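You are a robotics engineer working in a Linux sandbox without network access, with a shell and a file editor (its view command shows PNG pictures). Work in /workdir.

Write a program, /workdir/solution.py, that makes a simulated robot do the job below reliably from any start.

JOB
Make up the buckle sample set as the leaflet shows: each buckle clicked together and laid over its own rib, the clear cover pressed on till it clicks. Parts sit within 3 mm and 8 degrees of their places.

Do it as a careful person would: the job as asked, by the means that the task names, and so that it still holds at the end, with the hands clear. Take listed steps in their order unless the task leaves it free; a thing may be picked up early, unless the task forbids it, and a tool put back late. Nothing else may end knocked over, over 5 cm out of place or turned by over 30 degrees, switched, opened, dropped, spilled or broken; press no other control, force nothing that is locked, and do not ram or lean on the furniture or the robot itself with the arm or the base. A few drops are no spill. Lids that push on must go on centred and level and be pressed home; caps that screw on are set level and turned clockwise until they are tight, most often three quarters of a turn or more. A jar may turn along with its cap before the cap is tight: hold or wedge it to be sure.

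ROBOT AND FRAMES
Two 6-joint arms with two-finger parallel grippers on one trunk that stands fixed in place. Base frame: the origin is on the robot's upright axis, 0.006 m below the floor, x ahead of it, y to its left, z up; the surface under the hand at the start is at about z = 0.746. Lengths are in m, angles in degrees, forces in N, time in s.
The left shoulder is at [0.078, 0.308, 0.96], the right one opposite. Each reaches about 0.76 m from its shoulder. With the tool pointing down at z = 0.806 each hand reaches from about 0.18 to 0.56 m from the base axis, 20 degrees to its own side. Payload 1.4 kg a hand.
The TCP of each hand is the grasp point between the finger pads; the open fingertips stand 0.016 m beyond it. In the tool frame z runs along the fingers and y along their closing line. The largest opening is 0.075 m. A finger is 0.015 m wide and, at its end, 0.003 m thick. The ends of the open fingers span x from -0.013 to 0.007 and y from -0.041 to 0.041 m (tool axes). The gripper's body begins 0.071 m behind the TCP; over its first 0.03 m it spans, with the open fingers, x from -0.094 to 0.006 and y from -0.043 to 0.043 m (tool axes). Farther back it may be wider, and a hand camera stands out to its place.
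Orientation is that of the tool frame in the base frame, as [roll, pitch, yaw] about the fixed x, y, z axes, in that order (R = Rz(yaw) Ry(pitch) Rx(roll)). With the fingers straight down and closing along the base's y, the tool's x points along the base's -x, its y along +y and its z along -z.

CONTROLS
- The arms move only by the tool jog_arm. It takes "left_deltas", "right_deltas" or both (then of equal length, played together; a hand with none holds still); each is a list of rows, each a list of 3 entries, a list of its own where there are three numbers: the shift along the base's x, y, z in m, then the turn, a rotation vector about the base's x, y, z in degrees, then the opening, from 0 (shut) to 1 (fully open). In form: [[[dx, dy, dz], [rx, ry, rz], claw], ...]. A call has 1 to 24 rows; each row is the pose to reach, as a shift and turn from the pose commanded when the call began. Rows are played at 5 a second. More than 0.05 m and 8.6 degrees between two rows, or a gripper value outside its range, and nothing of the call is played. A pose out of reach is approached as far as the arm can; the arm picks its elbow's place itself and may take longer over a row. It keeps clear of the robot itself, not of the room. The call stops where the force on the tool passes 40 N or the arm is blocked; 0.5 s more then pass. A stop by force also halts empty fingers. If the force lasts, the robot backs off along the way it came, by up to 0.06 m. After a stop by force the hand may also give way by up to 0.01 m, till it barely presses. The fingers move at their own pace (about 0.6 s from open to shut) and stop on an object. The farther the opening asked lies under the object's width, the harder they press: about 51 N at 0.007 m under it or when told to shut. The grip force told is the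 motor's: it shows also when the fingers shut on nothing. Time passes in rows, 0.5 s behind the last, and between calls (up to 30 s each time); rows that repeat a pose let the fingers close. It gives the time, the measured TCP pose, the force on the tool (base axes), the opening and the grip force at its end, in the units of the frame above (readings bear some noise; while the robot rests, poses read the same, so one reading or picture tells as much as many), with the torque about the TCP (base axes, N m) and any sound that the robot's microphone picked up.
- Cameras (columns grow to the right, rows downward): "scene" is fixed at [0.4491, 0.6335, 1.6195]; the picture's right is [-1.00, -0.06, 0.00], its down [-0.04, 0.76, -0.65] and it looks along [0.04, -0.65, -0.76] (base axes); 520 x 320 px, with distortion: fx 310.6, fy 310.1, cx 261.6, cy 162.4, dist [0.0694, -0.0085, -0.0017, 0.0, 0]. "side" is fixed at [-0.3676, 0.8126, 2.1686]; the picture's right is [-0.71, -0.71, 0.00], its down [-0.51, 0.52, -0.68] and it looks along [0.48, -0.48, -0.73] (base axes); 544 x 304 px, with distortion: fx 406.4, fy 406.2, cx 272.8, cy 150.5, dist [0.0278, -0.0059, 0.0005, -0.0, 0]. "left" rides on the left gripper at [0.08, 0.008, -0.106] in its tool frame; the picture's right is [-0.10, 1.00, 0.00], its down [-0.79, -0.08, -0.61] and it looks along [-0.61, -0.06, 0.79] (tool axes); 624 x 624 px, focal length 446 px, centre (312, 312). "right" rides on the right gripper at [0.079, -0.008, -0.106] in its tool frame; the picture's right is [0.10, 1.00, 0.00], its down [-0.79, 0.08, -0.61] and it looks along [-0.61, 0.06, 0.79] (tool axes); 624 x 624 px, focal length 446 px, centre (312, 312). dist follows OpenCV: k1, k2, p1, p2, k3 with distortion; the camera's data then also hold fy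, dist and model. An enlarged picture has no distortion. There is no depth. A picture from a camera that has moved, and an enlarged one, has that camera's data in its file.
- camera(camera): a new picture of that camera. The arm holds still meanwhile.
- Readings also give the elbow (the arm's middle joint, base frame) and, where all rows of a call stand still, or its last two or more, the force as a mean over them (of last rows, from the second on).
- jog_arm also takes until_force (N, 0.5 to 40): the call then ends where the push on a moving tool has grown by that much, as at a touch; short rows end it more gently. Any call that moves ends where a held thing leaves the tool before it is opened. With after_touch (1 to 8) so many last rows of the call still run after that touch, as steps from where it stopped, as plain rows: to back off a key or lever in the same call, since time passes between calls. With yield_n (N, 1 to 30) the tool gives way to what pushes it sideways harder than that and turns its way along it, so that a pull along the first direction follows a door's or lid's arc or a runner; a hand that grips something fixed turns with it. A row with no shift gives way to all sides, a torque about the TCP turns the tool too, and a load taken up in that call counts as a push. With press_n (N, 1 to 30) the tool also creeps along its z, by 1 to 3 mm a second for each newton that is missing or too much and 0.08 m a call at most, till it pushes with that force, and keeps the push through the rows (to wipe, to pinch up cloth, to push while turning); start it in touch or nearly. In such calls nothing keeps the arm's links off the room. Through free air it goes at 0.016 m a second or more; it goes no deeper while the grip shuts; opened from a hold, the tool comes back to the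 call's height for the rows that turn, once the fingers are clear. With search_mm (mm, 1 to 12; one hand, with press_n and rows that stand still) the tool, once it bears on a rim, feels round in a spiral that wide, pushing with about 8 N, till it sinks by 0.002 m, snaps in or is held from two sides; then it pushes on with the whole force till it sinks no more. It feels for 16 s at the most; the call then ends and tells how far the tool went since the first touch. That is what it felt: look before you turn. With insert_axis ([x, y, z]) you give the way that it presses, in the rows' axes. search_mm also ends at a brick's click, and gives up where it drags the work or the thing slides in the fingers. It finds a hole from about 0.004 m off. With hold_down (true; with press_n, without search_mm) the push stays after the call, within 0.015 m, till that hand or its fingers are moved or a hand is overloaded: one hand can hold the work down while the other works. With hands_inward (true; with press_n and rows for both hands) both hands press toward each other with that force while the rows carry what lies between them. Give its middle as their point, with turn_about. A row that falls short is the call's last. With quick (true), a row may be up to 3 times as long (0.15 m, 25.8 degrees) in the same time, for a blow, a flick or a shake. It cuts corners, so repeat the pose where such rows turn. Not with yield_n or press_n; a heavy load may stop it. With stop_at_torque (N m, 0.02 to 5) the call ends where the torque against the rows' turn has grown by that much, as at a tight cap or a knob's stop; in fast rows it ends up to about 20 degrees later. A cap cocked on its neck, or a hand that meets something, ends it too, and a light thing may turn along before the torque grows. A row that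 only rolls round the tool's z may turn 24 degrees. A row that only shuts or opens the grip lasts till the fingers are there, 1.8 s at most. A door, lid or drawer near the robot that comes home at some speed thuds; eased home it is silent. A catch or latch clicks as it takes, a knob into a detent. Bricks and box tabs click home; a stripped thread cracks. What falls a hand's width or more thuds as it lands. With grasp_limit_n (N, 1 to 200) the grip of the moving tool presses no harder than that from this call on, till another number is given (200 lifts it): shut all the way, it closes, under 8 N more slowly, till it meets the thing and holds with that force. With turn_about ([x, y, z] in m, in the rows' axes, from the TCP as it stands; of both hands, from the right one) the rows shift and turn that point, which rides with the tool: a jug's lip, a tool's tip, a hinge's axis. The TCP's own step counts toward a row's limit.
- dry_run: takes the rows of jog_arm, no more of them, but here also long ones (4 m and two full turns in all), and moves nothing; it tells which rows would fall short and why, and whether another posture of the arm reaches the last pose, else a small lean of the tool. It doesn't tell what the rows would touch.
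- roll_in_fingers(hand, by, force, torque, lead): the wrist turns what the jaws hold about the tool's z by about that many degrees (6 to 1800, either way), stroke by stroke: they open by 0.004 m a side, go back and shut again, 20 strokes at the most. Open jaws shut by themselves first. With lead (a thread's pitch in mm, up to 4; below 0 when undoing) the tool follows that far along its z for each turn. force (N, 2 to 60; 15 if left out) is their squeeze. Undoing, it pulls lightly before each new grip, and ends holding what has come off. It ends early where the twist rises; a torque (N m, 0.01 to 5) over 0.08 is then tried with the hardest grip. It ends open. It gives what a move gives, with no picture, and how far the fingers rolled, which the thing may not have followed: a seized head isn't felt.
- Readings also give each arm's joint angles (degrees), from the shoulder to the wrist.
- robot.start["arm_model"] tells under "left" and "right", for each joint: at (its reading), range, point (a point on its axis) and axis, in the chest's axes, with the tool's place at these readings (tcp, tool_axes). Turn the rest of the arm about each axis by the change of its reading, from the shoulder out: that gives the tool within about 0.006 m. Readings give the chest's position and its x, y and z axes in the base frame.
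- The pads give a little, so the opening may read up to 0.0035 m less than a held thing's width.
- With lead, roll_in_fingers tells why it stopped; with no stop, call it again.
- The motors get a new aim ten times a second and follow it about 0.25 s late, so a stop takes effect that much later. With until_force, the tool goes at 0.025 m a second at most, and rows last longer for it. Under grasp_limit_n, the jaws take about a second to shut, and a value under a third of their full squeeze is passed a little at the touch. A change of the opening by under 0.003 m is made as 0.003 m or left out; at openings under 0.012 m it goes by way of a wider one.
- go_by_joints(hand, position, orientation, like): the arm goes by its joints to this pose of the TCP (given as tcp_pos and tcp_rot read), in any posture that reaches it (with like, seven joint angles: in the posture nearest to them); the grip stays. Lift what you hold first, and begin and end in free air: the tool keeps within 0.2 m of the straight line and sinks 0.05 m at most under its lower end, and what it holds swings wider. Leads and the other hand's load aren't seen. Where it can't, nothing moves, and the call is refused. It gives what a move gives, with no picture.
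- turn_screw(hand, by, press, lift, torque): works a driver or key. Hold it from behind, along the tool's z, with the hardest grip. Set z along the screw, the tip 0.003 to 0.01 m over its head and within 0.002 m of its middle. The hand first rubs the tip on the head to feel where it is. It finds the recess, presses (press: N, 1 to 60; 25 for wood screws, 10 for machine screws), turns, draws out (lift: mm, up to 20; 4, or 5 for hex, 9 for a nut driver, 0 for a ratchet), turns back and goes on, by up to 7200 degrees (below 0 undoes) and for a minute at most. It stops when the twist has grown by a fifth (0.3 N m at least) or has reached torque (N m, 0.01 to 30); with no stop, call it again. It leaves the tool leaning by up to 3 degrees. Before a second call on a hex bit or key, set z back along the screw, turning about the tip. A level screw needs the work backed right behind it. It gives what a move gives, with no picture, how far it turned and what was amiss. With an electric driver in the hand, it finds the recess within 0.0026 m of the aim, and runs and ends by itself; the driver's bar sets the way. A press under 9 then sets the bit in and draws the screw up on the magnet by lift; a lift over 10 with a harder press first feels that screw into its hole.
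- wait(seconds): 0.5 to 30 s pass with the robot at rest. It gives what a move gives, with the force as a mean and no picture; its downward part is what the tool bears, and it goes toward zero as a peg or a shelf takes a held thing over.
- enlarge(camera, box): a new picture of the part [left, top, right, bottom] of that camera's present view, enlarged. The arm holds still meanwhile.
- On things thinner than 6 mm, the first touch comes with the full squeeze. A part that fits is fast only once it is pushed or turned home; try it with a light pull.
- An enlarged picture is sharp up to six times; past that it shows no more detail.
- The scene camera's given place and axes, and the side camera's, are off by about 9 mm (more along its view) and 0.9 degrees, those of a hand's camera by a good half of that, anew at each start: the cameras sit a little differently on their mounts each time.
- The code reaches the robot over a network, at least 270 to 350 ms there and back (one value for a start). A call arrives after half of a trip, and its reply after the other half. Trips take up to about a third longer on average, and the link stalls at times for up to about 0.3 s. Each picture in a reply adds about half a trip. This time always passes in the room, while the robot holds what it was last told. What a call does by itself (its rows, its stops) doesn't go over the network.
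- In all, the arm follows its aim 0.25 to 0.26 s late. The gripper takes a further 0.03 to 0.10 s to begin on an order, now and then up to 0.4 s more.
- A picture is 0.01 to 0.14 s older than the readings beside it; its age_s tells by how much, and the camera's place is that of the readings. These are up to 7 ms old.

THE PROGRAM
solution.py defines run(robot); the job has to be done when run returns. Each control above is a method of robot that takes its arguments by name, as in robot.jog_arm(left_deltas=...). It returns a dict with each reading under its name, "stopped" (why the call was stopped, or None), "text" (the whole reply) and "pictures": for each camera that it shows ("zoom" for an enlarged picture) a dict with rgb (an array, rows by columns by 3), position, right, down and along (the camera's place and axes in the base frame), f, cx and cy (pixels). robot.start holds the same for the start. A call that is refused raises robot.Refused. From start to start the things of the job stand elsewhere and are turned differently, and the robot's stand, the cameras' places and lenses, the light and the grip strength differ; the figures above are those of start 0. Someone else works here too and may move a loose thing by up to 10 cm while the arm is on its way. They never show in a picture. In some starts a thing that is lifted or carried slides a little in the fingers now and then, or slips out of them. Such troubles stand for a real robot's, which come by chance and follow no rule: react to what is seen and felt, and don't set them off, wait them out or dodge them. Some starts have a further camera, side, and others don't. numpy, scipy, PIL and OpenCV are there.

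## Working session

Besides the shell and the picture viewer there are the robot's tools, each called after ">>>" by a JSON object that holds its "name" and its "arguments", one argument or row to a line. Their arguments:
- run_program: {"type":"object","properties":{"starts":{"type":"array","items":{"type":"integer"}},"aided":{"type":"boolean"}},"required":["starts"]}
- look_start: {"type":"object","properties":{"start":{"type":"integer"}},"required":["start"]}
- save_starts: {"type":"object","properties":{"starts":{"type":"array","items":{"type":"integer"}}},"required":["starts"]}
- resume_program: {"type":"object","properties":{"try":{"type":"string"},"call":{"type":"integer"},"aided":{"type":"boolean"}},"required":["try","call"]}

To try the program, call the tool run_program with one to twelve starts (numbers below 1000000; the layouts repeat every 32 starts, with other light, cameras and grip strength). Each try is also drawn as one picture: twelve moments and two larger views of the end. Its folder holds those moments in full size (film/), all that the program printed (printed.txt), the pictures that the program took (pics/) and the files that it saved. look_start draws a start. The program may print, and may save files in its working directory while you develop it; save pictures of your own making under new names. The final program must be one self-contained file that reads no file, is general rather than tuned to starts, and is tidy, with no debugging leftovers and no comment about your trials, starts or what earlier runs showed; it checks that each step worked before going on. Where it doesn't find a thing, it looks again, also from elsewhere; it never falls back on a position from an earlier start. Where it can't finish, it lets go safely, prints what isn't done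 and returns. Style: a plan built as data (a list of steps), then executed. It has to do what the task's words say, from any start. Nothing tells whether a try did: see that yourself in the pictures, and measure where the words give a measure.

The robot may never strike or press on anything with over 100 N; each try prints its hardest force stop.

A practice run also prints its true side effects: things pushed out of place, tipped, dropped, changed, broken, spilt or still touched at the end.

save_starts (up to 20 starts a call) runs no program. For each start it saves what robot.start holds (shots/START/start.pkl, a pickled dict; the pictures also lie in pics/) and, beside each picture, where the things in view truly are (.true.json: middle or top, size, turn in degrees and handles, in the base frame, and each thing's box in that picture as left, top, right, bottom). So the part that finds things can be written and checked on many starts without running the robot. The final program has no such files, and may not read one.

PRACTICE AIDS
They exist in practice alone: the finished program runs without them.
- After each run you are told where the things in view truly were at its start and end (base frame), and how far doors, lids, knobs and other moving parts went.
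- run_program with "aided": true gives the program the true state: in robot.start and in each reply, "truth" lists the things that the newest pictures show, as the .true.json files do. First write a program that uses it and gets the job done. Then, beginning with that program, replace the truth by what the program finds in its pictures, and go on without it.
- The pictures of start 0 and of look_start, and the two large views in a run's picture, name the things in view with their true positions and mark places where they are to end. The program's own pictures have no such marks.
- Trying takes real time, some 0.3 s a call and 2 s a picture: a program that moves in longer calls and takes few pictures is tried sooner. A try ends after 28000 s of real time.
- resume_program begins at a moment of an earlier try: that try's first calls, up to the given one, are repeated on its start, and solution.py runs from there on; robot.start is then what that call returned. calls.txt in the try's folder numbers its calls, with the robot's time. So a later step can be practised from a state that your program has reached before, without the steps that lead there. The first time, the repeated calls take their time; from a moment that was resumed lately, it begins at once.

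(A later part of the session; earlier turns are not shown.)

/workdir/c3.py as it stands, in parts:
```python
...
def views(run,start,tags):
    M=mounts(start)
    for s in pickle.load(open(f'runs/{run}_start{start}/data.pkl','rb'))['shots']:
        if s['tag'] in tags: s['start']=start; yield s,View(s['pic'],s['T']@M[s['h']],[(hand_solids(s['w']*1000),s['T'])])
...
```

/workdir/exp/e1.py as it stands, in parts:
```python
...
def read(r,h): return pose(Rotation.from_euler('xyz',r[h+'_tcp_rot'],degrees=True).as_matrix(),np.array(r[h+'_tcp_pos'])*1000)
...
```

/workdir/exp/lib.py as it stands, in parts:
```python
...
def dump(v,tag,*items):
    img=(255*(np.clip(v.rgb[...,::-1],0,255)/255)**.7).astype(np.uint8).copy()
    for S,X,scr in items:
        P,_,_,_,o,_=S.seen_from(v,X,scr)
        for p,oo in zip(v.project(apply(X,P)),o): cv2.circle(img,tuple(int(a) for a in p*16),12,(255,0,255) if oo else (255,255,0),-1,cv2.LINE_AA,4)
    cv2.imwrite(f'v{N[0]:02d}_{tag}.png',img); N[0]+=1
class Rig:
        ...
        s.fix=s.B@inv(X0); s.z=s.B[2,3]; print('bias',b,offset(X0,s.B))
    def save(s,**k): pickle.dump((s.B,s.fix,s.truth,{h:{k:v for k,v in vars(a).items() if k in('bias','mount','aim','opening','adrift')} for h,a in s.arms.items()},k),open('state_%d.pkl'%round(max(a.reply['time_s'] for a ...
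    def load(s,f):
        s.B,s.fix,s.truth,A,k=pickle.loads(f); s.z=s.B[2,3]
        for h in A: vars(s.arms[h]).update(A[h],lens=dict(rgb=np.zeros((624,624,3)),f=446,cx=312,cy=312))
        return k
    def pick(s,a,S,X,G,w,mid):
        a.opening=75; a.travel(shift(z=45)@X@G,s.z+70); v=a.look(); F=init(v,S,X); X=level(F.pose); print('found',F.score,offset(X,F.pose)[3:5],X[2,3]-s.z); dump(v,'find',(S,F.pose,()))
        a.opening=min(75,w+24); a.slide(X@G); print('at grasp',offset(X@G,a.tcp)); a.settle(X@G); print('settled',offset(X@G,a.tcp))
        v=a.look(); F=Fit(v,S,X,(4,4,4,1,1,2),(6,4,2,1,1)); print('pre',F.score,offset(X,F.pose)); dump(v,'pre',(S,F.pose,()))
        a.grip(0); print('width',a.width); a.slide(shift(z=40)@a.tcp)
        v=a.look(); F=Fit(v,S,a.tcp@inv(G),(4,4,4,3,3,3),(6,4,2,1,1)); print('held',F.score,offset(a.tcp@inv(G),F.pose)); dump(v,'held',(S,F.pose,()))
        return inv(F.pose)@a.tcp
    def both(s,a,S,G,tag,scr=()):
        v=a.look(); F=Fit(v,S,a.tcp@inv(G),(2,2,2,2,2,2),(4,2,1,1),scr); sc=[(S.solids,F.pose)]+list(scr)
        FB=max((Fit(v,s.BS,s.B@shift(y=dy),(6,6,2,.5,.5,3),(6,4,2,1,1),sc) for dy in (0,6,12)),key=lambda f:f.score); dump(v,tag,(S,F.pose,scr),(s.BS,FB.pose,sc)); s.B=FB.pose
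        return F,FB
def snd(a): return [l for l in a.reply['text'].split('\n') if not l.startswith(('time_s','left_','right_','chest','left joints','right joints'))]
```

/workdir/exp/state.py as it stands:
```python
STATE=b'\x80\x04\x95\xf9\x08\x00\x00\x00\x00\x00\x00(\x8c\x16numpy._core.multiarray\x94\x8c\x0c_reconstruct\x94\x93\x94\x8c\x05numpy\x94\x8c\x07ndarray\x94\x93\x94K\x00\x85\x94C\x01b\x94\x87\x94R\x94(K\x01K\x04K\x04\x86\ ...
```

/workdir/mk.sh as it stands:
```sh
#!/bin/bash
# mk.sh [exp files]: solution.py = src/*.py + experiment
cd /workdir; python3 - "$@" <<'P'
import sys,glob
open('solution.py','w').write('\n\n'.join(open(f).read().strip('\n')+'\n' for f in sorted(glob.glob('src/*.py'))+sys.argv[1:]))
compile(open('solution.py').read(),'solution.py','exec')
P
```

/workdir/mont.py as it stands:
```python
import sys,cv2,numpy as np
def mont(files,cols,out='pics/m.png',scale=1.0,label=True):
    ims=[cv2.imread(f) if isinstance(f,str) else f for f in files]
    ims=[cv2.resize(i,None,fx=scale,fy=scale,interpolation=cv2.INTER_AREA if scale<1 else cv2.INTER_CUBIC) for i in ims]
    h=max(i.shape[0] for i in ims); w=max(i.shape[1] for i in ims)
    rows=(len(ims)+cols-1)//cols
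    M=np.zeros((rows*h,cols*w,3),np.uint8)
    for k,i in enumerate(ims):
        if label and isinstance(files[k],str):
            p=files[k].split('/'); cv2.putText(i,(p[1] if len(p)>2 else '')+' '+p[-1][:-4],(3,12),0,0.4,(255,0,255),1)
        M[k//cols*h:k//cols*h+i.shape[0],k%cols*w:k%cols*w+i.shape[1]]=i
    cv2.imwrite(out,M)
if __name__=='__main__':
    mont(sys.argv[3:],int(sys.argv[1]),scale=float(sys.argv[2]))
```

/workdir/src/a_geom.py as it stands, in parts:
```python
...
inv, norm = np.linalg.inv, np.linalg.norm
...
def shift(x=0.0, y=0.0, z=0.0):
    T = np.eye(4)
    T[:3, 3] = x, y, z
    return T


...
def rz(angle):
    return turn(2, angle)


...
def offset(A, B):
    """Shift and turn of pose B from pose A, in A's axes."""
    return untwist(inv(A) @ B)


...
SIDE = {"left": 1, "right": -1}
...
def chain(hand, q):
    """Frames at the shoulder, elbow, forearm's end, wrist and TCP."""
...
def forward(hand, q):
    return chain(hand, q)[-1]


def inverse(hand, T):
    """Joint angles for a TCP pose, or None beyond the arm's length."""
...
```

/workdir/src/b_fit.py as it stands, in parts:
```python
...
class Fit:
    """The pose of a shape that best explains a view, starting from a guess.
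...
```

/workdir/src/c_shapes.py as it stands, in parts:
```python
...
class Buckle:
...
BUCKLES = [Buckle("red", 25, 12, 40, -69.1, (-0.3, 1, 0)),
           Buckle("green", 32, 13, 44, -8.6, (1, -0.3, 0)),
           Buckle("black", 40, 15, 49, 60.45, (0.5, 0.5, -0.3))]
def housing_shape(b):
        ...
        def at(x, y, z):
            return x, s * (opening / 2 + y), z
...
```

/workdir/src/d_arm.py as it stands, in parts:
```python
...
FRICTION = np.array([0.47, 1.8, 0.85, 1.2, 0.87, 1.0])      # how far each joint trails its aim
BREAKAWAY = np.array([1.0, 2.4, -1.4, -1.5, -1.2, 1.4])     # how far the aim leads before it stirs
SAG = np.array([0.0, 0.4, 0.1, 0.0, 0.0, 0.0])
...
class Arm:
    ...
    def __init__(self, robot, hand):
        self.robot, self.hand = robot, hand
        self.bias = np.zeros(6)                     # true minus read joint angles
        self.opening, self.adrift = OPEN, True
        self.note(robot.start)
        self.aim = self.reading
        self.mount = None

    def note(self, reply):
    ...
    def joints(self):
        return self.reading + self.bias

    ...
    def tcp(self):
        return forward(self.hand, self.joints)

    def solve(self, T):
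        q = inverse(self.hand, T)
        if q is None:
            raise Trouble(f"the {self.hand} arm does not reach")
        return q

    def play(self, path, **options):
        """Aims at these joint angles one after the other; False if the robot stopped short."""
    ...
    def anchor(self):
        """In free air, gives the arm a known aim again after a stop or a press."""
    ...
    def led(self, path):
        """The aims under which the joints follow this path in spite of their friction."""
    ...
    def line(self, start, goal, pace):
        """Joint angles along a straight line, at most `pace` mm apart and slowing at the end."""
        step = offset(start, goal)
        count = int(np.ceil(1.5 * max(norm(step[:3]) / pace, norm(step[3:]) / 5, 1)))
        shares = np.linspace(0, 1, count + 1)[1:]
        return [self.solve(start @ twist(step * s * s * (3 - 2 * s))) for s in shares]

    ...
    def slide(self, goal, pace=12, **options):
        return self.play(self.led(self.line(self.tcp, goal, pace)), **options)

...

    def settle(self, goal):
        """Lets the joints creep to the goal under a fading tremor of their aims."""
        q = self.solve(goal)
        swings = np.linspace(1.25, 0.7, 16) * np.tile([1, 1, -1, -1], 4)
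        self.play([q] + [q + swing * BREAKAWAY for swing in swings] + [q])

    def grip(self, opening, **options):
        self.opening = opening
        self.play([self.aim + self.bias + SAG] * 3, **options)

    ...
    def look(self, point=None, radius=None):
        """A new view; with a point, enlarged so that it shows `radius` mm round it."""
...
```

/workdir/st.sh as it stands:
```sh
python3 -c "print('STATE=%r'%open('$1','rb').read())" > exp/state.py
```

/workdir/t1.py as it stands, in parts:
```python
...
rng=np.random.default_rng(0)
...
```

View /workdir/pics/m.png

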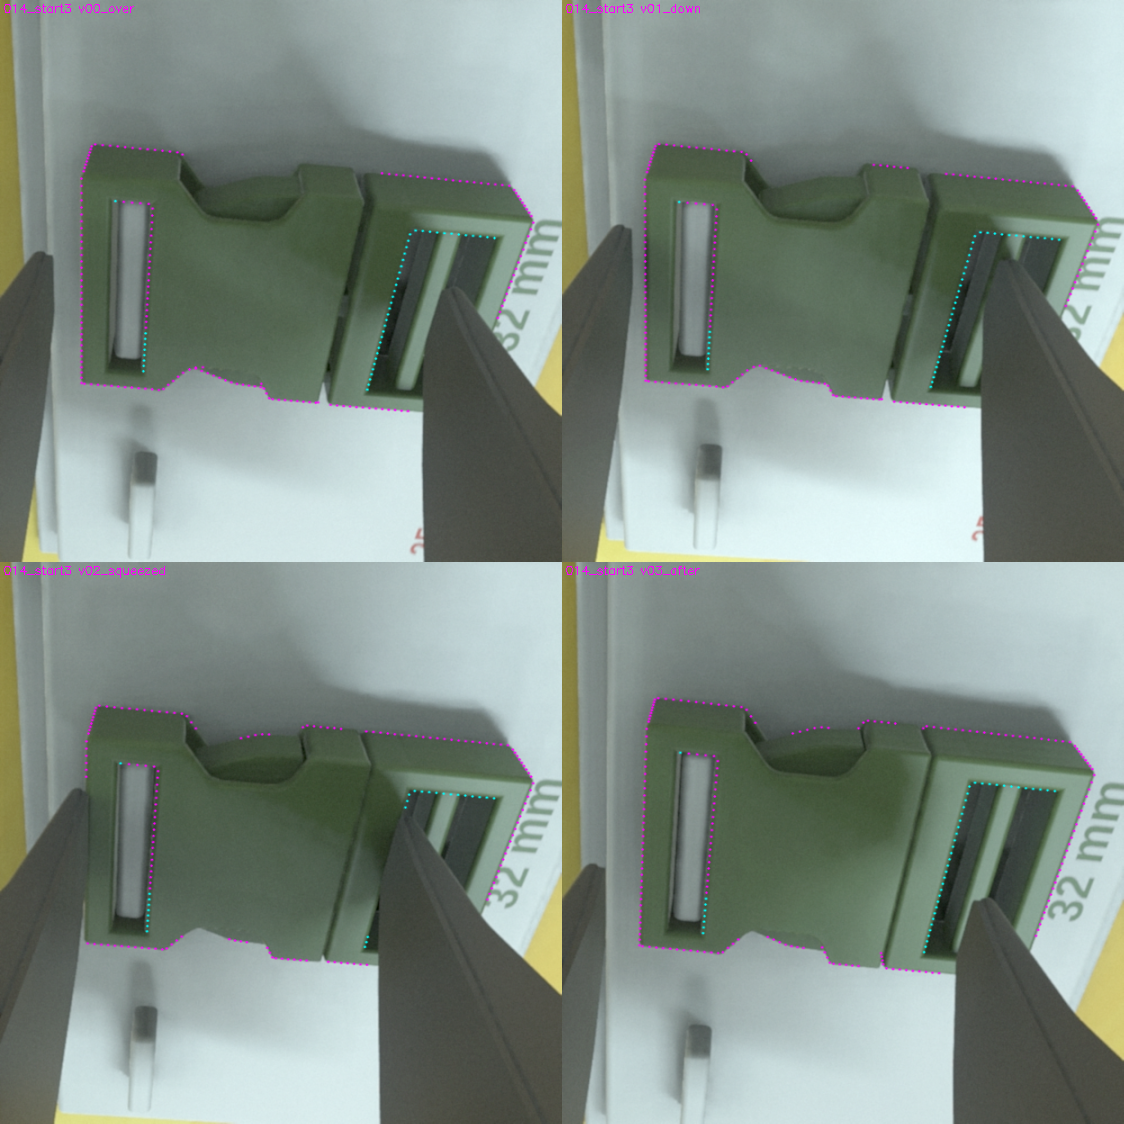

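```bash
cd /workdir && cat > t2.py <<'E'
from c3 import *
V=[(s,v) for s,v in views('008',7,['clear sample cover','full clear sample cover'])]
print([round(v.f) for s,v in V])
mont.mont([(255*(v.rgb[...,::-1]/255)**.8).astype(np.uint8) for s,v in [V[i] for i in (0,1,3,5,7,11)]],3,scale=0.9)
E
python3 t2.py
```

```text
[446, 1760, 446, 593, 446, 1675, 446, 584, 446, 1818, 446, 605, 446, 1727, 446, 675]
```

View /workdir/pics/m.png

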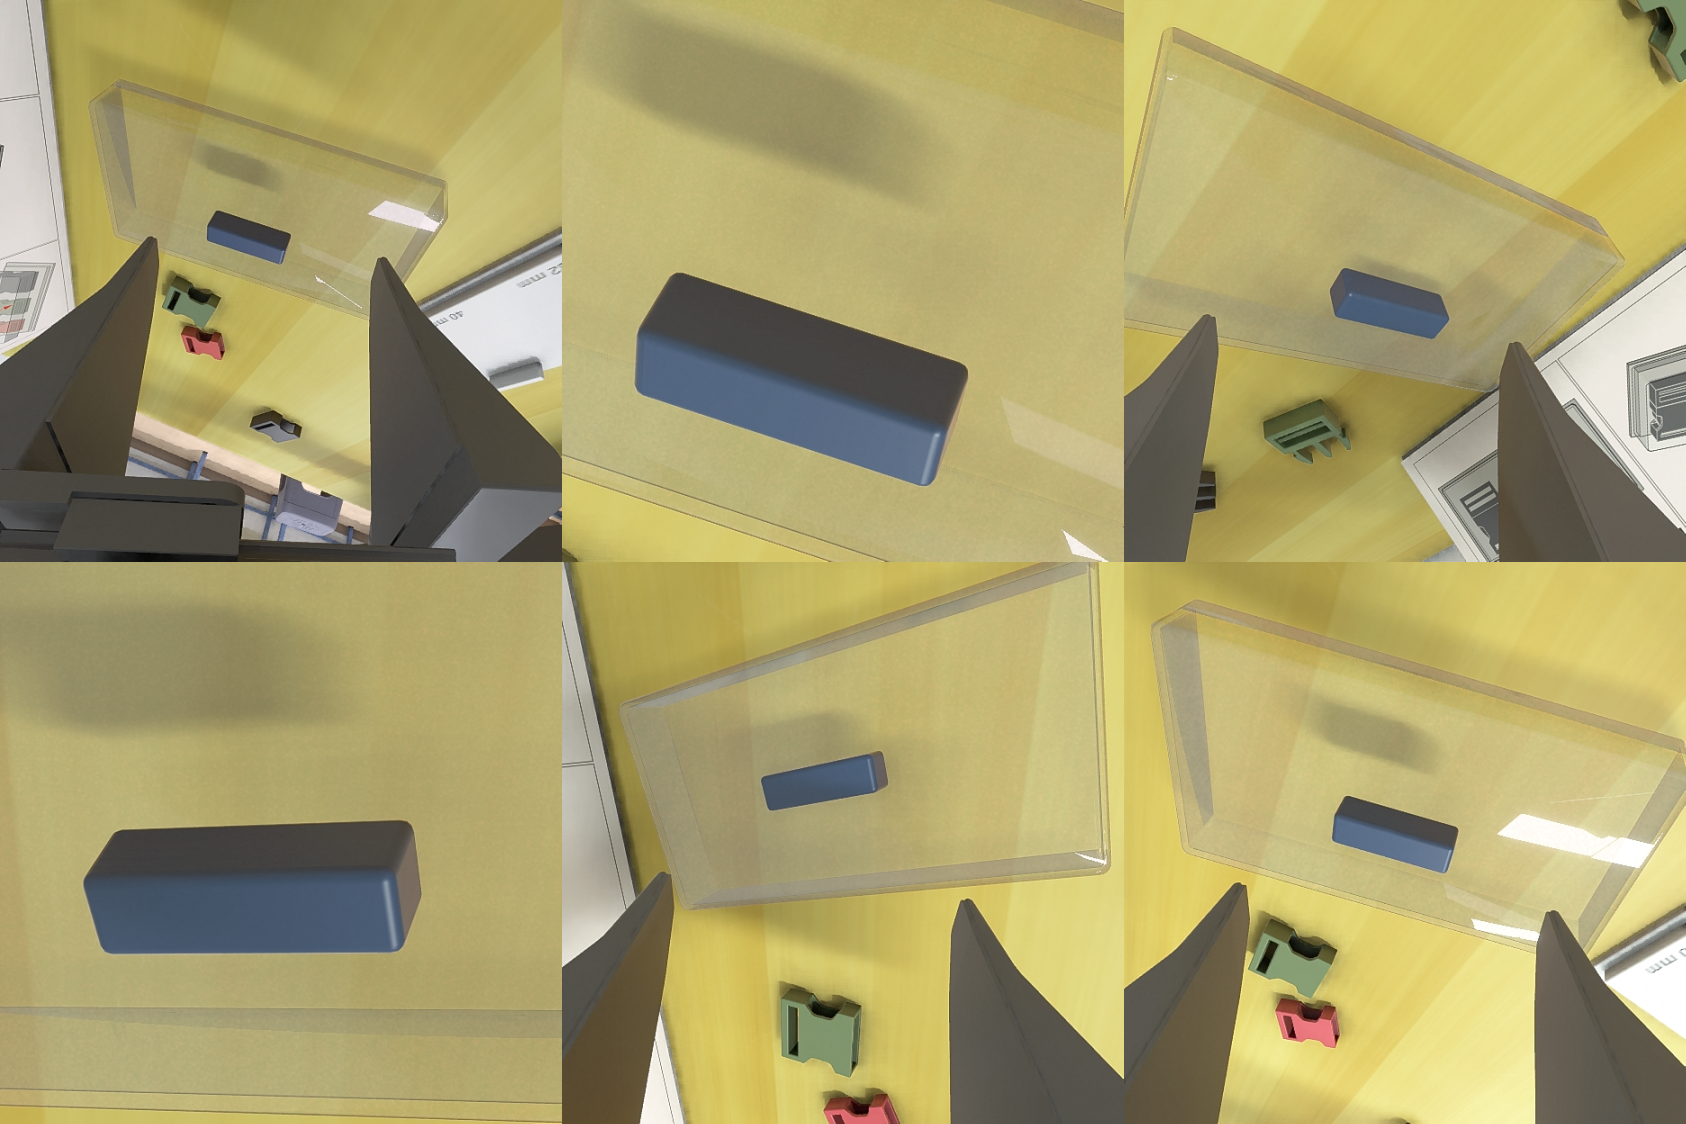

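```bash
cd /workdir && ./st.sh runs/010_start3/state_112.pkl; cat > exp/e3.py <<'E'
def run(robot):
    g=Rig(robot); G=g.load(STATE)['G']; a=g.arms['left']; b=BUCKLES[1]; S=housing_shape(b); g.z=738.2
    def see(tag):
        F,FB=g.both(a,S,G,tag); print(tag,round(F.score,2),round(FB.score,2),offset(g.B@b.seat,F.pose),'base',offset(B0,g.B)[[0,1,5]],a.force,snd(a))
    B0=g.B; at=lambda x,y,z:seat@shift(x,y,b.rib_height+z)@G
    for dz in (-3,-10):
        seat=g.B@b.seat; a.slide(at(0,5,8)); a.slide(at(0,5,0),pace=3); a.play([a.aim+a.bias+SAG+a.solve(at(0,5,dz))-a.solve(at(0,5,0))]*2); see('rest')
        seat=g.B@b.seat; a.play(a.led(a.line(at(0,5,dz),at(0,-3,dz),1.5))); see('slid'); a.slide(shift(z=16)@a.tcp)
    seat=g.B@b.seat; a.slide(at(2,2,8)); a.slide(at(2,2,0),pace=3); see('rest')
    a.play([a.aim+a.bias+SAG]*3,press_n=6,search_mm=5); see('search'); a.slide(shift(z=30)@a.tcp); a.anchor(); a.settle(a.tcp)
    for j in (0,3,4,5,2,1):
        out=[]
        for sgn in (1,-1):
          for A in (1.0,1.2,1.4,1.6,1.8,2.0,2.4):
            q=a.joints; d=np.eye(6)[j]*abs(BREAKAWAY[j])*sgn; a.play([q,q+A*d,q-0.3*d,q]); out.append(a.joints[j]-q[j])
        print(j,np.array(out))
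E
./mk.sh exp/lib.py exp/state.py exp/e3.py
```

```text
(no output)
```

>>> {"name": "resume_program", "arguments": {
  "try": "010_start3",
  "call": 41,
  "aided": true
}}

```text
start 3: the program crashed; ended at 288 s after 99 calls; force stops 0; side effects: buckle medium socket is still touched; picture: runs/015_start3/film.png
truly, at the start (base frame, m): grey sample base middle [0.377, -0.016, 0.753], turned -72.0 degrees; red buckle housing middle [0.519, 0.075, 0.746], turned -77.0 degrees; green buckle housing middle [0.459, 0.184, 0.747], turned -124.0 degrees; black buckle housing middle [0.668, 0.236, 0.748], turned -76.0 degrees; red buckle tongue middle [0.454, -0.382, 0.746], turned -84.0 degrees; green buckle tongue middle [0.401, -0.271, 0.747], turned -98.0 degrees; black buckle tongue middle [0.654, -0.427, 0.748], turned -98.0 degrees; clear sample cover middle [0.66, 0.012, 0.764], turned -100.0 degrees
truly, at the end (base frame, m): grey sample base middle [0.377, -0.016, 0.753], turned -72.0 degrees; red buckle housing middle [0.519, 0.075, 0.746], turned -77.0 degrees; green buckle housing middle [0.395, 0.0, 0.77], turned -71.0 degrees; black buckle housing middle [0.668, 0.236, 0.748], turned -76.0 degrees; red buckle tongue middle [0.454, -0.382, 0.746], turned -84.0 degrees; green buckle tongue middle [0.401, -0.271, 0.747], turned -98.0 degrees; black buckle tongue middle [0.654, -0.427, 0.748], turned -98.0 degrees; clear sample cover middle [0.66, 0.012, 0.764], turned -100.0 degrees; leaflet middle [0.832, -0.122, 0.873], turned -97.0 degrees
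rest 0.95 0.89 [ 2.28  4.49 11.2   0.32 -0.33 -0.29] base [-0.8   0.6   0.08] [-1.4  0.8  1.2] []
slid 0.95 0.92 [ 1.7   2.78 11.18  0.47 -0.72  0.15] base [ 0.86 -0.91  0.03] [ 3.1 -0.2  1. ] []
rest 0.95 0.89 [ 6.25  5.92 11.26  0.76 -0.99  0.18] base [-0.69  0.51 -0.  ] [-0.4 -0.7  3.8] []
slid 0.95 0.9 [ 5.98  5.06 11.38  0.95 -1.73  0.23] base [ 0.64 -0.87 -0.07] [ 4.3 -1.8  2.5] []
rest 0.93 0.91 [ 2.59  2.51 11.4  -0.05 -0.38  0.25] base [-0.08 -0.85 -0.17] [-0.5  1.2  0.3] []
search 0.93 0.87 [ 2.84  2.7  11.81 -0.76 -0.26  0.16] base [ 0.41 -0.73 -0.05] [-2.9  1.8  6.4] ['the left tool went since the first touch: [0.0006, -0.0002, -0.0001]']
0 [-0.03 -0.01  0.05  0.18  0.32  0.43  0.59  0.07 -0.   -0.08 -0.05 -0.16 -0.26 -0.38]
3 [-0.02  0.03  0.15  0.01  0.    0.41  0.76 -0.03  0.12  0.   -0.27 -0.48 -0.23 -0.65]
4 [-0.06  0.03  0.14  0.14  0.28  0.42  0.5   0.17 -0.   -0.08 -0.28 -0.14 -0.36 -0.5 ]
5 [ 0.08 -0.02  0.22  0.12  0.33  0.46  0.68  0.07 -0.03 -0.17 -0.22 -0.28 -0.43 -0.59]
2 [ 0.01  0.1   0.38  0.7   0.49  0.    0.36  0.    0.09 -0.04 -0.34 -0.36 -0.25 -0.65]
Traceback (most recent call last):
  File "solution.py", line 668, in run
    q=a.joints; d=np.eye(6)[j]*abs(BREAKAWAY[j])*sgn; a.play([q,q+A*d,q-0.3*d,q]); out.append(a.joints[j]-q[j])
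                                                      ~~~~~~^^^^^^^^^^^^^^^^^^^^^
  File "solution.py", line 494, in play
    self.note(self.robot.jog_arm(**{self.hand + "_deltas": rows}, **options))
              ~~~~~~~~~~~~~~~~~~^^^^^^^^^^^^^^^^^^^^^^^^^^^^^^^^^^^^^^^^^^^^
Refused: row 3 steps farther than a row can; nothing moved
```

```bash
cd /workdir
python3 - <<'E'
s=open('/workdir/src/d_arm.py').read()
a=s.index('    def settle'); b=s.index('    def grip')
s=s[:a]+'''    def tap(self, step):
        """Moves joints by small angles, each with one short pulse of its aim."""
        q, step = self.joints, np.clip(step, -0.6, 0.6)
        wanted = np.abs(step) > 0.03
        back = -0.3 * np.sign(step) * wanted * BREAKAWAY
        pulse = np.sign(step) * wanted * np.minimum(self.threshold + 2.2 * np.abs(step), PULSE_MAX)
        path = [q]
        for group in np.array([[0, 1, 0, 0, 0, 1], [0, 0, 1, 0, 1, 0], [1, 0, 0, 1, 0, 0]]):
            if (group * wanted).any():
                path += [q + group * pulse, q + group * back, q]
        self.play(path)
        short = (step - (self.joints - q)) * np.sign(step)
        stuck = np.abs(self.joints - q) < 0.3 * np.abs(step)
        self.threshold += wanted * np.clip(np.where(stuck, 0.15 + 0.5 * short, short), -0.3, 0.3)
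        self.threshold = np.clip(self.threshold, 0.5 * BREAKAWAY, 2.5 * BREAKAWAY)

    def inch(self, goal, point, within, loose=()):
        """Taps the joints till `point`, a pose in the tool's frame, is at the goal.

        Joints in `loose` are left where they are; gives the posture in which it would be there.
        """
        scale = np.array([within] * 3 + [1, 1, 0.5 * within])
        effort = np.array([2, 3, 2, 1, 1, 0.5])
        effort[list(loose)] = 0.01
        for taps in range(16):
            q = self.joints

            def miss(step):
                return offset(goal, forward(self.hand, q + step) @ point) / scale
            step = least_squares(lambda step: np.r_[3 * miss(step), effort * step], np.zeros(6)).x
            rest = np.where(np.isin(range(6), loose), step, 0)
            if np.abs(miss(rest)).max() < 1 or taps == 15:
                break
            self.tap(step - rest)
        self.taps = taps
        return q + rest

'''+s[b:]
s=s.replace("BREAKAWAY = np.array([1.0, 2.4, -1.4, -1.5, -1.2, 1.4])     # how far the aim leads before it stirs","BREAKAWAY = np.array([1.0, 2.4, 1.3, 1.5, 1.2, 1.4])        # how far the aim leads before it stirs\nPULSE_MAX = np.array([3.0, 4.5, 4.0, 4.5, 4.0, 4.5])")
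s=s.replace("        self.mount = None\n","        self.mount, self.threshold = None, 1.25 * BREAKAWAY\n")
open('/workdir/src/d_arm.py','w').write(s)
s=open('/workdir/exp/lib.py').read()
s=s.replace("a.settle(X@G); print('settled',","a.inch(X@G,np.eye(4),1.5); print('settled',a.taps,").replace("'opening','adrift')","'opening','adrift','threshold')")
open('/workdir/exp/lib.py','w').write(s)
E
cat > exp/e3.py <<'E'
def run(robot):
    g=Rig(robot); G=g.load(STATE)['G']; a=g.arms['left']; b=BUCKLES[1]; S=housing_shape(b); g.z=738.2; rng=np.random.default_rng(0)
    lip=b.seat@shift(z=b.rib_height-.3)
    for trial in range(4):
        a.slide(g.B@lip@shift(*rng.uniform(-15,15,2),40)@G); a.slide(g.B@lip@shift(z=8)@G)
        for i in range(6):
            F,FB=g.both(a,S,G,'over'); G=inv(F.pose)@a.tcp
            q0=a.joints; e=min((offset(g.B@lip,forward('left',q0+np.eye(6)[1]*d)@inv(G)) for d in np.arange(-1,3,.01)),key=lambda o:abs(o[2]))
            q=a.inch(g.B@lip,inv(G),0.5,loose=[1]); print('  arc err',e,'taps',a.taps,'gap',(q-a.joints)[1].round(2))
            if a.taps==0: break
        q0=a.joints; a.play(a.led(np.linspace(q0,q+[0,.6,0,0,0,0],6)[1:])); B0=g.B
        F,FB=g.both(a,S,G,'down'); print('down',offset(g.B@b.seat,F.pose),a.joints-q,offset(B0,g.B)[:3],a.threshold)
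        a.slide(shift(z=25)@a.tcp,pace=6)
E
./mk.sh exp/lib.py exp/state.py exp/e3.py
```

```text
(no output)
```

>>> {"name": "resume_program", "arguments": {
  "try": "010_start3",
  "call": 41,
  "aided": true
}}

```text
start 3: the program ran to its end; ended at 367 s after 122 calls; force stops 0; side effects: buckle medium socket is still touched; picture: runs/016_start3/film.png
truly, at the start (base frame, m): grey sample base middle [0.377, -0.016, 0.753], turned -72.0 degrees; red buckle housing middle [0.519, 0.075, 0.746], turned -77.0 degrees; green buckle housing middle [0.459, 0.184, 0.747], turned -124.0 degrees; black buckle housing middle [0.668, 0.236, 0.748], turned -76.0 degrees; red buckle tongue middle [0.454, -0.382, 0.746], turned -84.0 degrees; green buckle tongue middle [0.401, -0.271, 0.747], turned -98.0 degrees; black buckle tongue middle [0.654, -0.427, 0.748], turned -98.0 degrees; clear sample cover middle [0.66, 0.012, 0.764], turned -100.0 degrees
truly, at the end (base frame, m): grey sample base middle [0.377, -0.015, 0.753], turned -72.0 degrees; red buckle housing middle [0.519, 0.075, 0.746], turned -77.0 degrees; green buckle housing middle [0.39, 0.0, 0.788], turned -72.0 degrees; black buckle housing middle [0.668, 0.236, 0.748], turned -76.0 degrees; red buckle tongue middle [0.454, -0.382, 0.746], turned -84.0 degrees; green buckle tongue middle [0.401, -0.271, 0.747], turned -98.0 degrees; black buckle tongue middle [0.654, -0.427, 0.748], turned -98.0 degrees; clear sample cover middle [0.66, 0.012, 0.764], turned -100.0 degrees; leaflet middle [0.832, -0.122, 0.873], turned -97.0 degrees
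  arc err [-1.15 -3.23  0.02 -0.67  0.92 -0.19] taps 9 gap 0.77
  arc err [-0.44 -0.05 -0.03  0.02  0.05 -0.22] taps 0 gap 0.64
down [-0.43 -0.44  9.44 -0.13  0.22 -0.13] [-0.07  0.28  0.02 -0.09 -0.02  0.04] [-0.37 -0.58 -0.91] [1.32 3.   1.42 2.06 1.5  1.55]
  arc err [-3.07 -3.52 -0.03 -0.51  0.69 -0.1 ] taps 6 gap 1.44
  arc err [-1.09  0.64  0.02 -0.04 -0.04  0.02] taps 5 gap 1.36
  arc err [-0.13  2.18 -0.    0.12 -0.18  0.29] taps 5 gap 1.33
  arc err [ 0.9  -1.32 -0.01  0.12 -0.29 -0.3 ] taps 3 gap 1.43
  arc err [-0.77  0.72  0.03  0.03 -0.15  0.07] taps 5 gap 1.62
  arc err [ 0.87 -0.98  0.03  0.02 -0.14 -0.1 ] taps 3 gap 1.74
down [-0.18  2.07 11.97  0.    0.04  0.29] [ 0.01  0.01 -0.1   0.15  0.    0.02] [-0.03 -1.77 -1.01] [1.39 3.   1.26 2.3  1.53 1.68]
  arc err [-2.66 -1.5   0.03 -0.47  0.65  0.21] taps 1 gap 0.48
  arc err [ 1.67 -1.69  0.01 -0.19  0.22 -0.19] taps 15 gap 0.07
  arc err [-1.69  1.55  0.03 -0.17  0.06  0.35] taps 2 gap 0.08
  arc err [ 0.55 -1.6   0.02  0.02  0.18 -0.17] taps 3 gap 0.05
  arc err [-0.57  1.18 -0.03 -0.04 -0.01 -0.02] taps 3 gap 0.02
  arc err [-0.33  0.63 -0.03  0.15  0.11 -0.11] taps 2 gap 0.05
down [ 1.09  0.3  10.76  0.01 -0.11  0.08] [ 0.01  0.2  -0.21  0.1  -0.03  0.01] [-0.71 -0.04 -0.75] [1.26 3.   1.35 1.86 1.69 1.75]
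  arc err [-3.45 -2.69 -0.   -0.58  0.75  0.03] taps 2 gap 1.37
  arc err [ 0.84 -2.09 -0.03  0.04 -0.07 -0.16] taps 5 gap 1.36
  arc err [-0.36  0.79 -0.    0.17 -0.06  0.07] taps 1 gap 1.43
  arc err [-0.37 -0.93 -0.02  0.1  -0.06 -0.17] taps 8 gap 1.59
  arc err [ 0.84 -0.3   0.02  0.1  -0.14 -0.09] taps 1 gap 1.61
  arc err [-0.69  1.57  0.02 -0.02 -0.09  0.23] taps 3 gap 1.61
down [-0.03 -0.09  8.59 -0.18  0.25  0.23] [-0.06  0.4  -0.04  0.05  0.03 -0.15] [-0.46 -0.52 -0.82] [1.25 3.   1.51 1.96 1.67 1.59]
```

```bash
cd /workdir && cat > exp/e3.py <<'E'
def run(robot):
    g=Rig(robot); G=g.load(STATE)['G']; a=g.arms['left']; b=BUCKLES[1]; S=housing_shape(b); g.z=738.2; L=[]
    a.slide(g.B@b.seat@shift(0,-25,70)@G)
    def see(tag):
        v=a.look(); sc=[(S.solids,a.tcp@inv(G))]; FB=Fit(v,g.BS,g.B,(40,40,40,10,10,20),(6,4,2,1,1,.7,.7,.7),sc); L.append((tag,a.joints,FB.pose,a.force,a.reply['left_wrist_torque']))
    see('start'); a.play([a.joints]*3); see('relax')
    for j in (0,3,4,2):
        for sgn,A in ((1,1.2),(1,1.7),(1,1.7),(1,1.7),(-1,.8),(-1,1.2),(-1,1.7),(-1,1.7),(1,1.7)):
            q=a.joints; d=np.eye(6)[j]*abs(BREAKAWAY[j])*sgn*(0.85 if j==2 else 1); a.play([q,q+A*d,q-0.3*d,q]); see((j,sgn*A))
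        for sgn in (1,-1):
            q=a.joints; d=np.eye(6)[j]*abs(BREAKAWAY[j])*sgn; a.play([q+.3*d]+[q+.6*d]*4); see((j,'hold',sgn))
    pickle.dump(L,open('L.pkl','wb'))
E
./mk.sh exp/lib.py exp/state.py exp/e3.py
```

```text
(no output)
```

>>> {"name": "resume_program", "arguments": {
  "try": "010_start3",
  "call": 41,
  "aided": true
}}

```text
start 3: the program ran to its end; ended at 215 s after 92 calls; force stops 0; side effects: buckle medium socket is still touched; picture: runs/017_start3/film.png
truly, at the start (base frame, m): grey sample base middle [0.377, -0.016, 0.753], turned -72.0 degrees; red buckle housing middle [0.519, 0.075, 0.746], turned -77.0 degrees; green buckle housing middle [0.459, 0.184, 0.747], turned -124.0 degrees; black buckle housing middle [0.668, 0.236, 0.748], turned -76.0 degrees; red buckle tongue middle [0.454, -0.382, 0.746], turned -84.0 degrees; green buckle tongue middle [0.401, -0.271, 0.747], turned -98.0 degrees; black buckle tongue middle [0.654, -0.427, 0.748], turned -98.0 degrees; clear sample cover middle [0.66, 0.012, 0.764], turned -100.0 degrees
truly, at the end (base frame, m): grey sample base middle [0.377, -0.016, 0.753], turned -72.0 degrees; red buckle housing middle [0.519, 0.075, 0.746], turned -77.0 degrees; green buckle housing middle [0.366, 0.001, 0.825], turned -71.0 degrees; black buckle housing middle [0.668, 0.236, 0.748], turned -76.0 degrees; red buckle tongue middle [0.454, -0.382, 0.746], turned -84.0 degrees; green buckle tongue middle [0.401, -0.271, 0.747], turned -98.0 degrees; black buckle tongue middle [0.654, -0.427, 0.748], turned -98.0 degrees; clear sample cover middle [0.66, 0.012, 0.764], turned -100.0 degrees
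```

```bash
cd /workdir && cat > t3.py <<'E'
from dev import *
import sys
L=pickle.load(open(sys.argv[1]+'/L.pkl','rb')); B0=L[0][2]; prev=None
for tag,q,B,F,Tq in L:
    T=forward('left',q); Tt=B0@inv(B)@T; e=inverse('left',Tt)-q
    R=rz(q[0])[:3,:3]
    print(str(tag).ljust(16),'dq',q-(q if prev is None else prev),' true-read',e,' at base r,t,z',(B0-B)[:3,3]@R); prev=q
E
python3 t3.py runs/017_start3
```

```text
start            dq [0. 0. 0. 0. 0. 0.]  true-read [ 0. -0.  0.  0.  0.  0.]  at base r,t,z [0. 0. 0.]
relax            dq [ 0.08  0.04  0.15 -0.32  0.03 -0.02]  true-read [-0.08 -0.05 -0.13  0.31 -0.04  0.02]  at base r,t,z [-0.81 -0.78  0.99]
(0, 1.2)         dq [ 0.11 -0.04  0.03  0.01 -0.    0.01]  true-read [-0.19 -0.   -0.16  0.29 -0.04  0.  ]  at base r,t,z [-0.78 -1.65  0.79]
(0, 1.7)         dq [ 0.21  0.09 -0.15  0.07 -0.    0.01]  true-read [ 0.01 -0.16  0.11  0.14 -0.02 -0.01]  at base r,t,z [-0.95 -0.03  0.81]
(0, 1.7)         dq [ 0.15 -0.06  0.09 -0.02 -0.    0.05]  true-read [-0.01 -0.07 -0.02  0.19 -0.02 -0.06]  at base r,t,z [-0.71 -0.24  0.7 ]
(0, 1.7)         dq [ 0.07  0.06 -0.03  0.06  0.05 -0.03]  true-read [ 0.02 -0.15  0.09  0.11 -0.08 -0.02]  at base r,t,z [-0.67 -0.23  0.84]
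(0, -0.8)        dq [ 0.04 -0.04  0.1  -0.06  0.   -0.06]  true-read [-0.02 -0.09 -0.04  0.19 -0.08  0.03]  at base r,t,z [-0.58 -0.54  0.94]
(0, -1.2)        dq [-0.02  0.04 -0.01  0.02 -0.09  0.08]  true-read [-0.1  -0.15  0.07  0.15 -0.   -0.04]  at base r,t,z [-0.85 -0.78  0.86]
(0, -1.7)        dq [-0.19 -0.03  0.03 -0.   -0.    0.01]  true-read [-0.34 -0.1   0.01  0.17 -0.   -0.05]  at base r,t,z [-0.93 -2.66  0.73]
(0, -1.7)        dq [-0.15 -0.01 -0.01  0.02  0.   -0.05]  true-read [-0.31 -0.05 -0.05  0.21  0.01 -0.01]  at base r,t,z [-0.93 -2.35  0.65]
(0, 1.7)         dq [ 0.18  0.01 -0.01  0.    0.   -0.02]  true-read [-0.03 -0.1   0.03  0.15  0.01  0.01]  at base r,t,z [-0.77 -0.23  0.66]
(0, 'hold', 1)   dq [ 0.29  0.09 -0.11  0.11  0.05 -0.  ]  true-read [-0.33 -0.19  0.15  0.04 -0.05  0.01]  at base r,t,z [-0.82 -2.73  0.87]
(0, 'hold', -1)  dq [-0.29 -0.07  0.07 -0.09 -0.05  0.01]  true-read [-0.04 -0.12  0.06  0.14  0.    0.  ]  at base r,t,z [-0.84 -0.29  0.66]
(3, 1.2)         dq [ 0.12  0.04 -0.05  0.23  0.02  0.02]  true-read [-0.16 -0.18  0.15  0.   -0.   -0.02]  at base r,t,z [-0.48 -1.26  0.72]
(3, 1.7)         dq [ 0.03 -0.01  0.06  0.26  0.07  0.04]  true-read [-0.19 -0.15  0.06  0.14 -0.09 -0.05]  at base r,t,z [-0.77 -1.84  0.97]
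(3, 1.7)         dq [-0.04  0.1  -0.18  0.36 -0.07 -0.03]  true-read [-0.15 -0.24  0.24  0.05 -0.01 -0.03]  at base r,t,z [-1.13 -1.25  0.88]
(3, 1.7)         dq [-0.03 -0.11  0.2   0.22  0.07 -0.03]  true-read [-0.12 -0.15  0.07  0.09 -0.08  0.  ]  at base r,t,z [-0.52 -1.29  0.93]
(3, -0.8)        dq [-0.05 -0.05  0.07 -0.02  0.    0.05]  true-read [-0.08 -0.1  -0.01  0.11 -0.08 -0.06]  at base r,t,z [-0.24 -0.95  0.83]
(3, -1.2)        dq [ 0.03  0.06 -0.1  -0.04 -0.05  0.03]  true-read [-0.1  -0.16  0.11  0.07 -0.03 -0.08]  at base r,t,z [-0.57 -0.93  0.79]
(3, -1.7)        dq [ 0.    0.12 -0.12 -0.    0.    0.  ]  true-read [-0.1  -0.28  0.24 -0.11 -0.03 -0.08]  at base r,t,z [ 0.06 -0.96  1.13]
(3, -1.7)        dq [ 0.05 -0.08  0.09 -0.24 -0.02 -0.05]  true-read [-0.15 -0.2   0.14 -0.02 -0.02 -0.03]  at base r,t,z [-0.21 -1.28  0.95]
(3, 1.7)         dq [-0.    0.03 -0.08  0.05 -0.   -0.  ]  true-read [-0.16 -0.23  0.21  0.   -0.01 -0.03]  at base r,t,z [-0.7  -1.27  0.87]
(3, 'hold', 1)   dq [ 0.1   0.04 -0.04  0.23  0.02  0.11]  true-read [-0.26 -0.26  0.25 -0.23 -0.03 -0.14]  at base r,t,z [ 0.52 -2.18  0.91]
(3, 'hold', -1)  dq [-0.11 -0.12  0.22 -0.38  0.07 -0.12]  true-read [-0.15 -0.14  0.02  0.16 -0.1  -0.02]  at base r,t,z [-0.66 -1.58  1.08]
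(4, 1.2)         dq [ 0.03  0.02 -0.06  0.04  0.    0.03]  true-read [-0.18 -0.16  0.08  0.11 -0.05 -0.05]  at base r,t,z [-0.75 -1.6   0.95]
(4, 1.7)         dq [ 0.04  0.04 -0.07  0.04  0.36  0.04]  true-read [-0.21 -0.23  0.19  0.05  0.03 -0.08]  at base r,t,z [-0.83 -1.52  0.93]
(4, 1.7)         dq [-0.02 -0.02  0.04  0.05  0.27 -0.02]  true-read [-0.19 -0.2   0.13  0.02 -0.02 -0.06]  at base r,t,z [-0.36 -1.55  1.  ]
(4, 1.7)         dq [-0.02  0.02 -0.02 -0.01  0.22 -0.02]  true-read [-0.17 -0.19  0.09  0.08 -0.02 -0.04]  at base r,t,z [-0.52 -1.41  1.06]
(4, -0.8)        dq [-0.04 -0.08  0.13 -0.1   0.09 -0.04]  true-read [-0.13 -0.11 -0.02  0.17 -0.1   0.  ]  at base r,t,z [-0.53 -1.49  1.06]
(4, -1.2)        dq [ 0.02 -0.   -0.02  0.02  0.    0.02]  true-read [-0.15 -0.11  0.    0.15 -0.1  -0.02]  at base r,t,z [-0.55 -1.63  0.96]
(4, -1.7)        dq [-0.04  0.04 -0.06  0.07 -0.09 -0.04]  true-read [-0.1  -0.16  0.07  0.07 -0.16  0.03]  at base r,t,z [-0.39 -1.52  1.07]
(4, -1.7)        dq [ 0.04 -0.02  0.05 -0.06 -0.14  0.04]  true-read [-0.15 -0.17  0.06  0.1  -0.13 -0.01]  at base r,t,z [-0.51 -1.73  1.13]
(4, 1.7)         dq [ 0.04  0.03 -0.13  0.09  0.22  0.04]  true-read [-0.18 -0.18  0.17  0.03 -0.04 -0.04]  at base r,t,z [-0.81 -1.55  0.69]
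(4, 'hold', 1)   dq [ 0.1  -0.06  0.18 -0.17  0.09 -0.  ]  true-read [-0.27 -0.13  0.    0.2  -0.13 -0.03]  at base r,t,z [-0.9  -2.71  1.1 ]
(4, 'hold', -1)  dq [ 0.01  0.1  -0.18  0.19 -0.17  0.01]  true-read [-0.28 -0.23  0.19  0.    0.04 -0.04]  at base r,t,z [-0.67 -1.99  0.89]
(2, 1.2)         dq [-0.02 -0.03  0.07 -0.08  0.09 -0.02]  true-read [-0.26 -0.19  0.11  0.09 -0.04 -0.02]  at base r,t,z [-0.84 -2.2   0.99]
(2, 1.7)         dq [-0.08 -0.03  0.29 -0.03  0.02  0.02]  true-read [-0.18 -0.13  0.02  0.16 -0.05 -0.05]  at base r,t,z [-0.7  -1.68  0.99]
(2, 1.7)         dq [ 0.05  0.01 -0.02  0.01 -0.   -0.05]  true-read [-0.23 -0.15  0.05  0.15 -0.05  0.  ]  at base r,t,z [-0.84 -2.04  0.99]
(2, 1.7)         dq [-0.02  0.03  0.39  0.16  0.    0.09]  true-read [-0.22 -0.17  0.11 -0.01 -0.05 -0.1 ]  at base r,t,z [-0.17 -1.95  0.85]
(2, -0.8)        dq [-0.03 -0.06  0.11 -0.19  0.03 -0.03]  true-read [-0.19 -0.12  0.01  0.17 -0.09 -0.07]  at base r,t,z [-0.75 -1.89  0.93]
(2, -1.2)        dq [ 0.05  0.06 -0.1   0.08 -0.08  0.05]  true-read [-0.24 -0.19  0.12  0.08 -0.   -0.12]  at base r,t,z [-0.68 -1.88  0.92]
(2, -1.7)        dq [-0.06 -0.   -0.23  0.09  0.03 -0.06]  true-read [-0.18 -0.13 -0.    0.06 -0.04 -0.06]  at base r,t,z [ 0.05 -1.57  1.01]
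(2, -1.7)        dq [-0.13  0.01 -0.17 -0.03  0.12 -0.04]  true-read [-0.04 -0.16  0.12  0.05 -0.17 -0.01]  at base r,t,z [-0.52 -1.08  0.89]
(2, 1.7)         dq [ 0.07  0.04  0.32  0.05 -0.1   0.07]  true-read [-0.12 -0.23  0.25 -0.04 -0.04 -0.1 ]  at base r,t,z [-0.61 -1.12  0.74]
(2, 'hold', 1)   dq [ 0.02 -0.06  0.15 -0.09 -0.   -0.08]  true-read [-0.13 -0.16  0.1   0.07 -0.05 -0.01]  at base r,t,z [-0.6  -1.25  0.86]
(2, 'hold', -1)  dq [-0.07  0.07 -0.15  0.17  0.05  0.03]  true-read [-0.06 -0.24  0.27 -0.1  -0.11 -0.04]  at base r,t,z [-0.33 -0.97  0.79]
```

```bash
cd /workdir
cat > t4.py <<'E'
from dev import *
for run in ('005_start1','005_start3','008_start7'):
  L=pickle.load(open(f'runs/{run}/data.pkl','rb'))['log']
  for h in SIDE:
    Q=np.array([inverse(h,l['T']) for l in L if l['h']==h]); J=np.array([l['ja'] for l in L if l['h']==h])[:,[0,1,3,4,5,6]]
    out=[np.polyfit(J[:,j],Q[:,j],1) for j in range(6)]; s=np.round([o[0] for o in out])
    print(run,h,s,(Q-s*J).mean(0),(Q-s*J).std(0))
E=[]
for st in range(32):
    s=pickle.load(open(f'shots/{st}/start.pkl','rb'))
    for h in SIDE: E.append(chain(h,inverse(h,read(s,h)))[1][:3,3]-1000*np.array(s[h+'_elbow']))
    if st<4: print(s['chest position'],s['chest axes'][0])
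print(np.mean(E,0),np.std(E,0))
E
python3 t4.py
```

```text
005_start1 left [-1.  1.  1.  1.  1. -1.] [ -0.    -0.01   0.01  -0.01 -89.99   0.  ] [0.03 0.05 0.08 0.06 0.05 0.05]
005_start1 right [ 1.  1.  1.  1. -1.  1.] [ 0.   -0.02  0.03 -0.02 89.99  0.  ] [0.04 0.04 0.06 0.06 0.04 0.04]
005_start3 left [-1.  1.  1.  1.  1. -1.] [  0.01  -0.01   0.    -0.01 -89.99   0.01] [0.04 0.06 0.09 0.06 0.03 0.04]
005_start3 right [ 1.  1.  1.  1. -1.  1.] [-0.01  0.01 -0.02  0.02 90.01  0.  ] [0.04 0.05 0.07 0.06 0.04 0.05]
008_start7 left [-1.  1.  1.  1.  1. -1.] [  0.    -0.     0.03  -0.01 -89.99  -0.01] [0.02 0.06 0.1  0.08 0.04 0.05]
008_start7 right [ 1.  1.  1.  1. -1.  1.] [-0.01  0.01 -0.01  0.01 90.   -0.01] [0.03 0.05 0.09 0.06 0.04 0.04]
[-0.0, -0.0001, 0.9601] [1.0, 0.0002, 0.0]
[-0.0001, 0.0002, 0.9599] [1.0, -0.0004, 0.0]
[0.0002, -0.0001, 0.9601] [1.0, 0.0, 0.0]
[0.0, 0.0001, 0.9598] [1.0, 0.0, 0.0]
[0.03 0.03 0.  ] [0.31 0.32 0.31]
```

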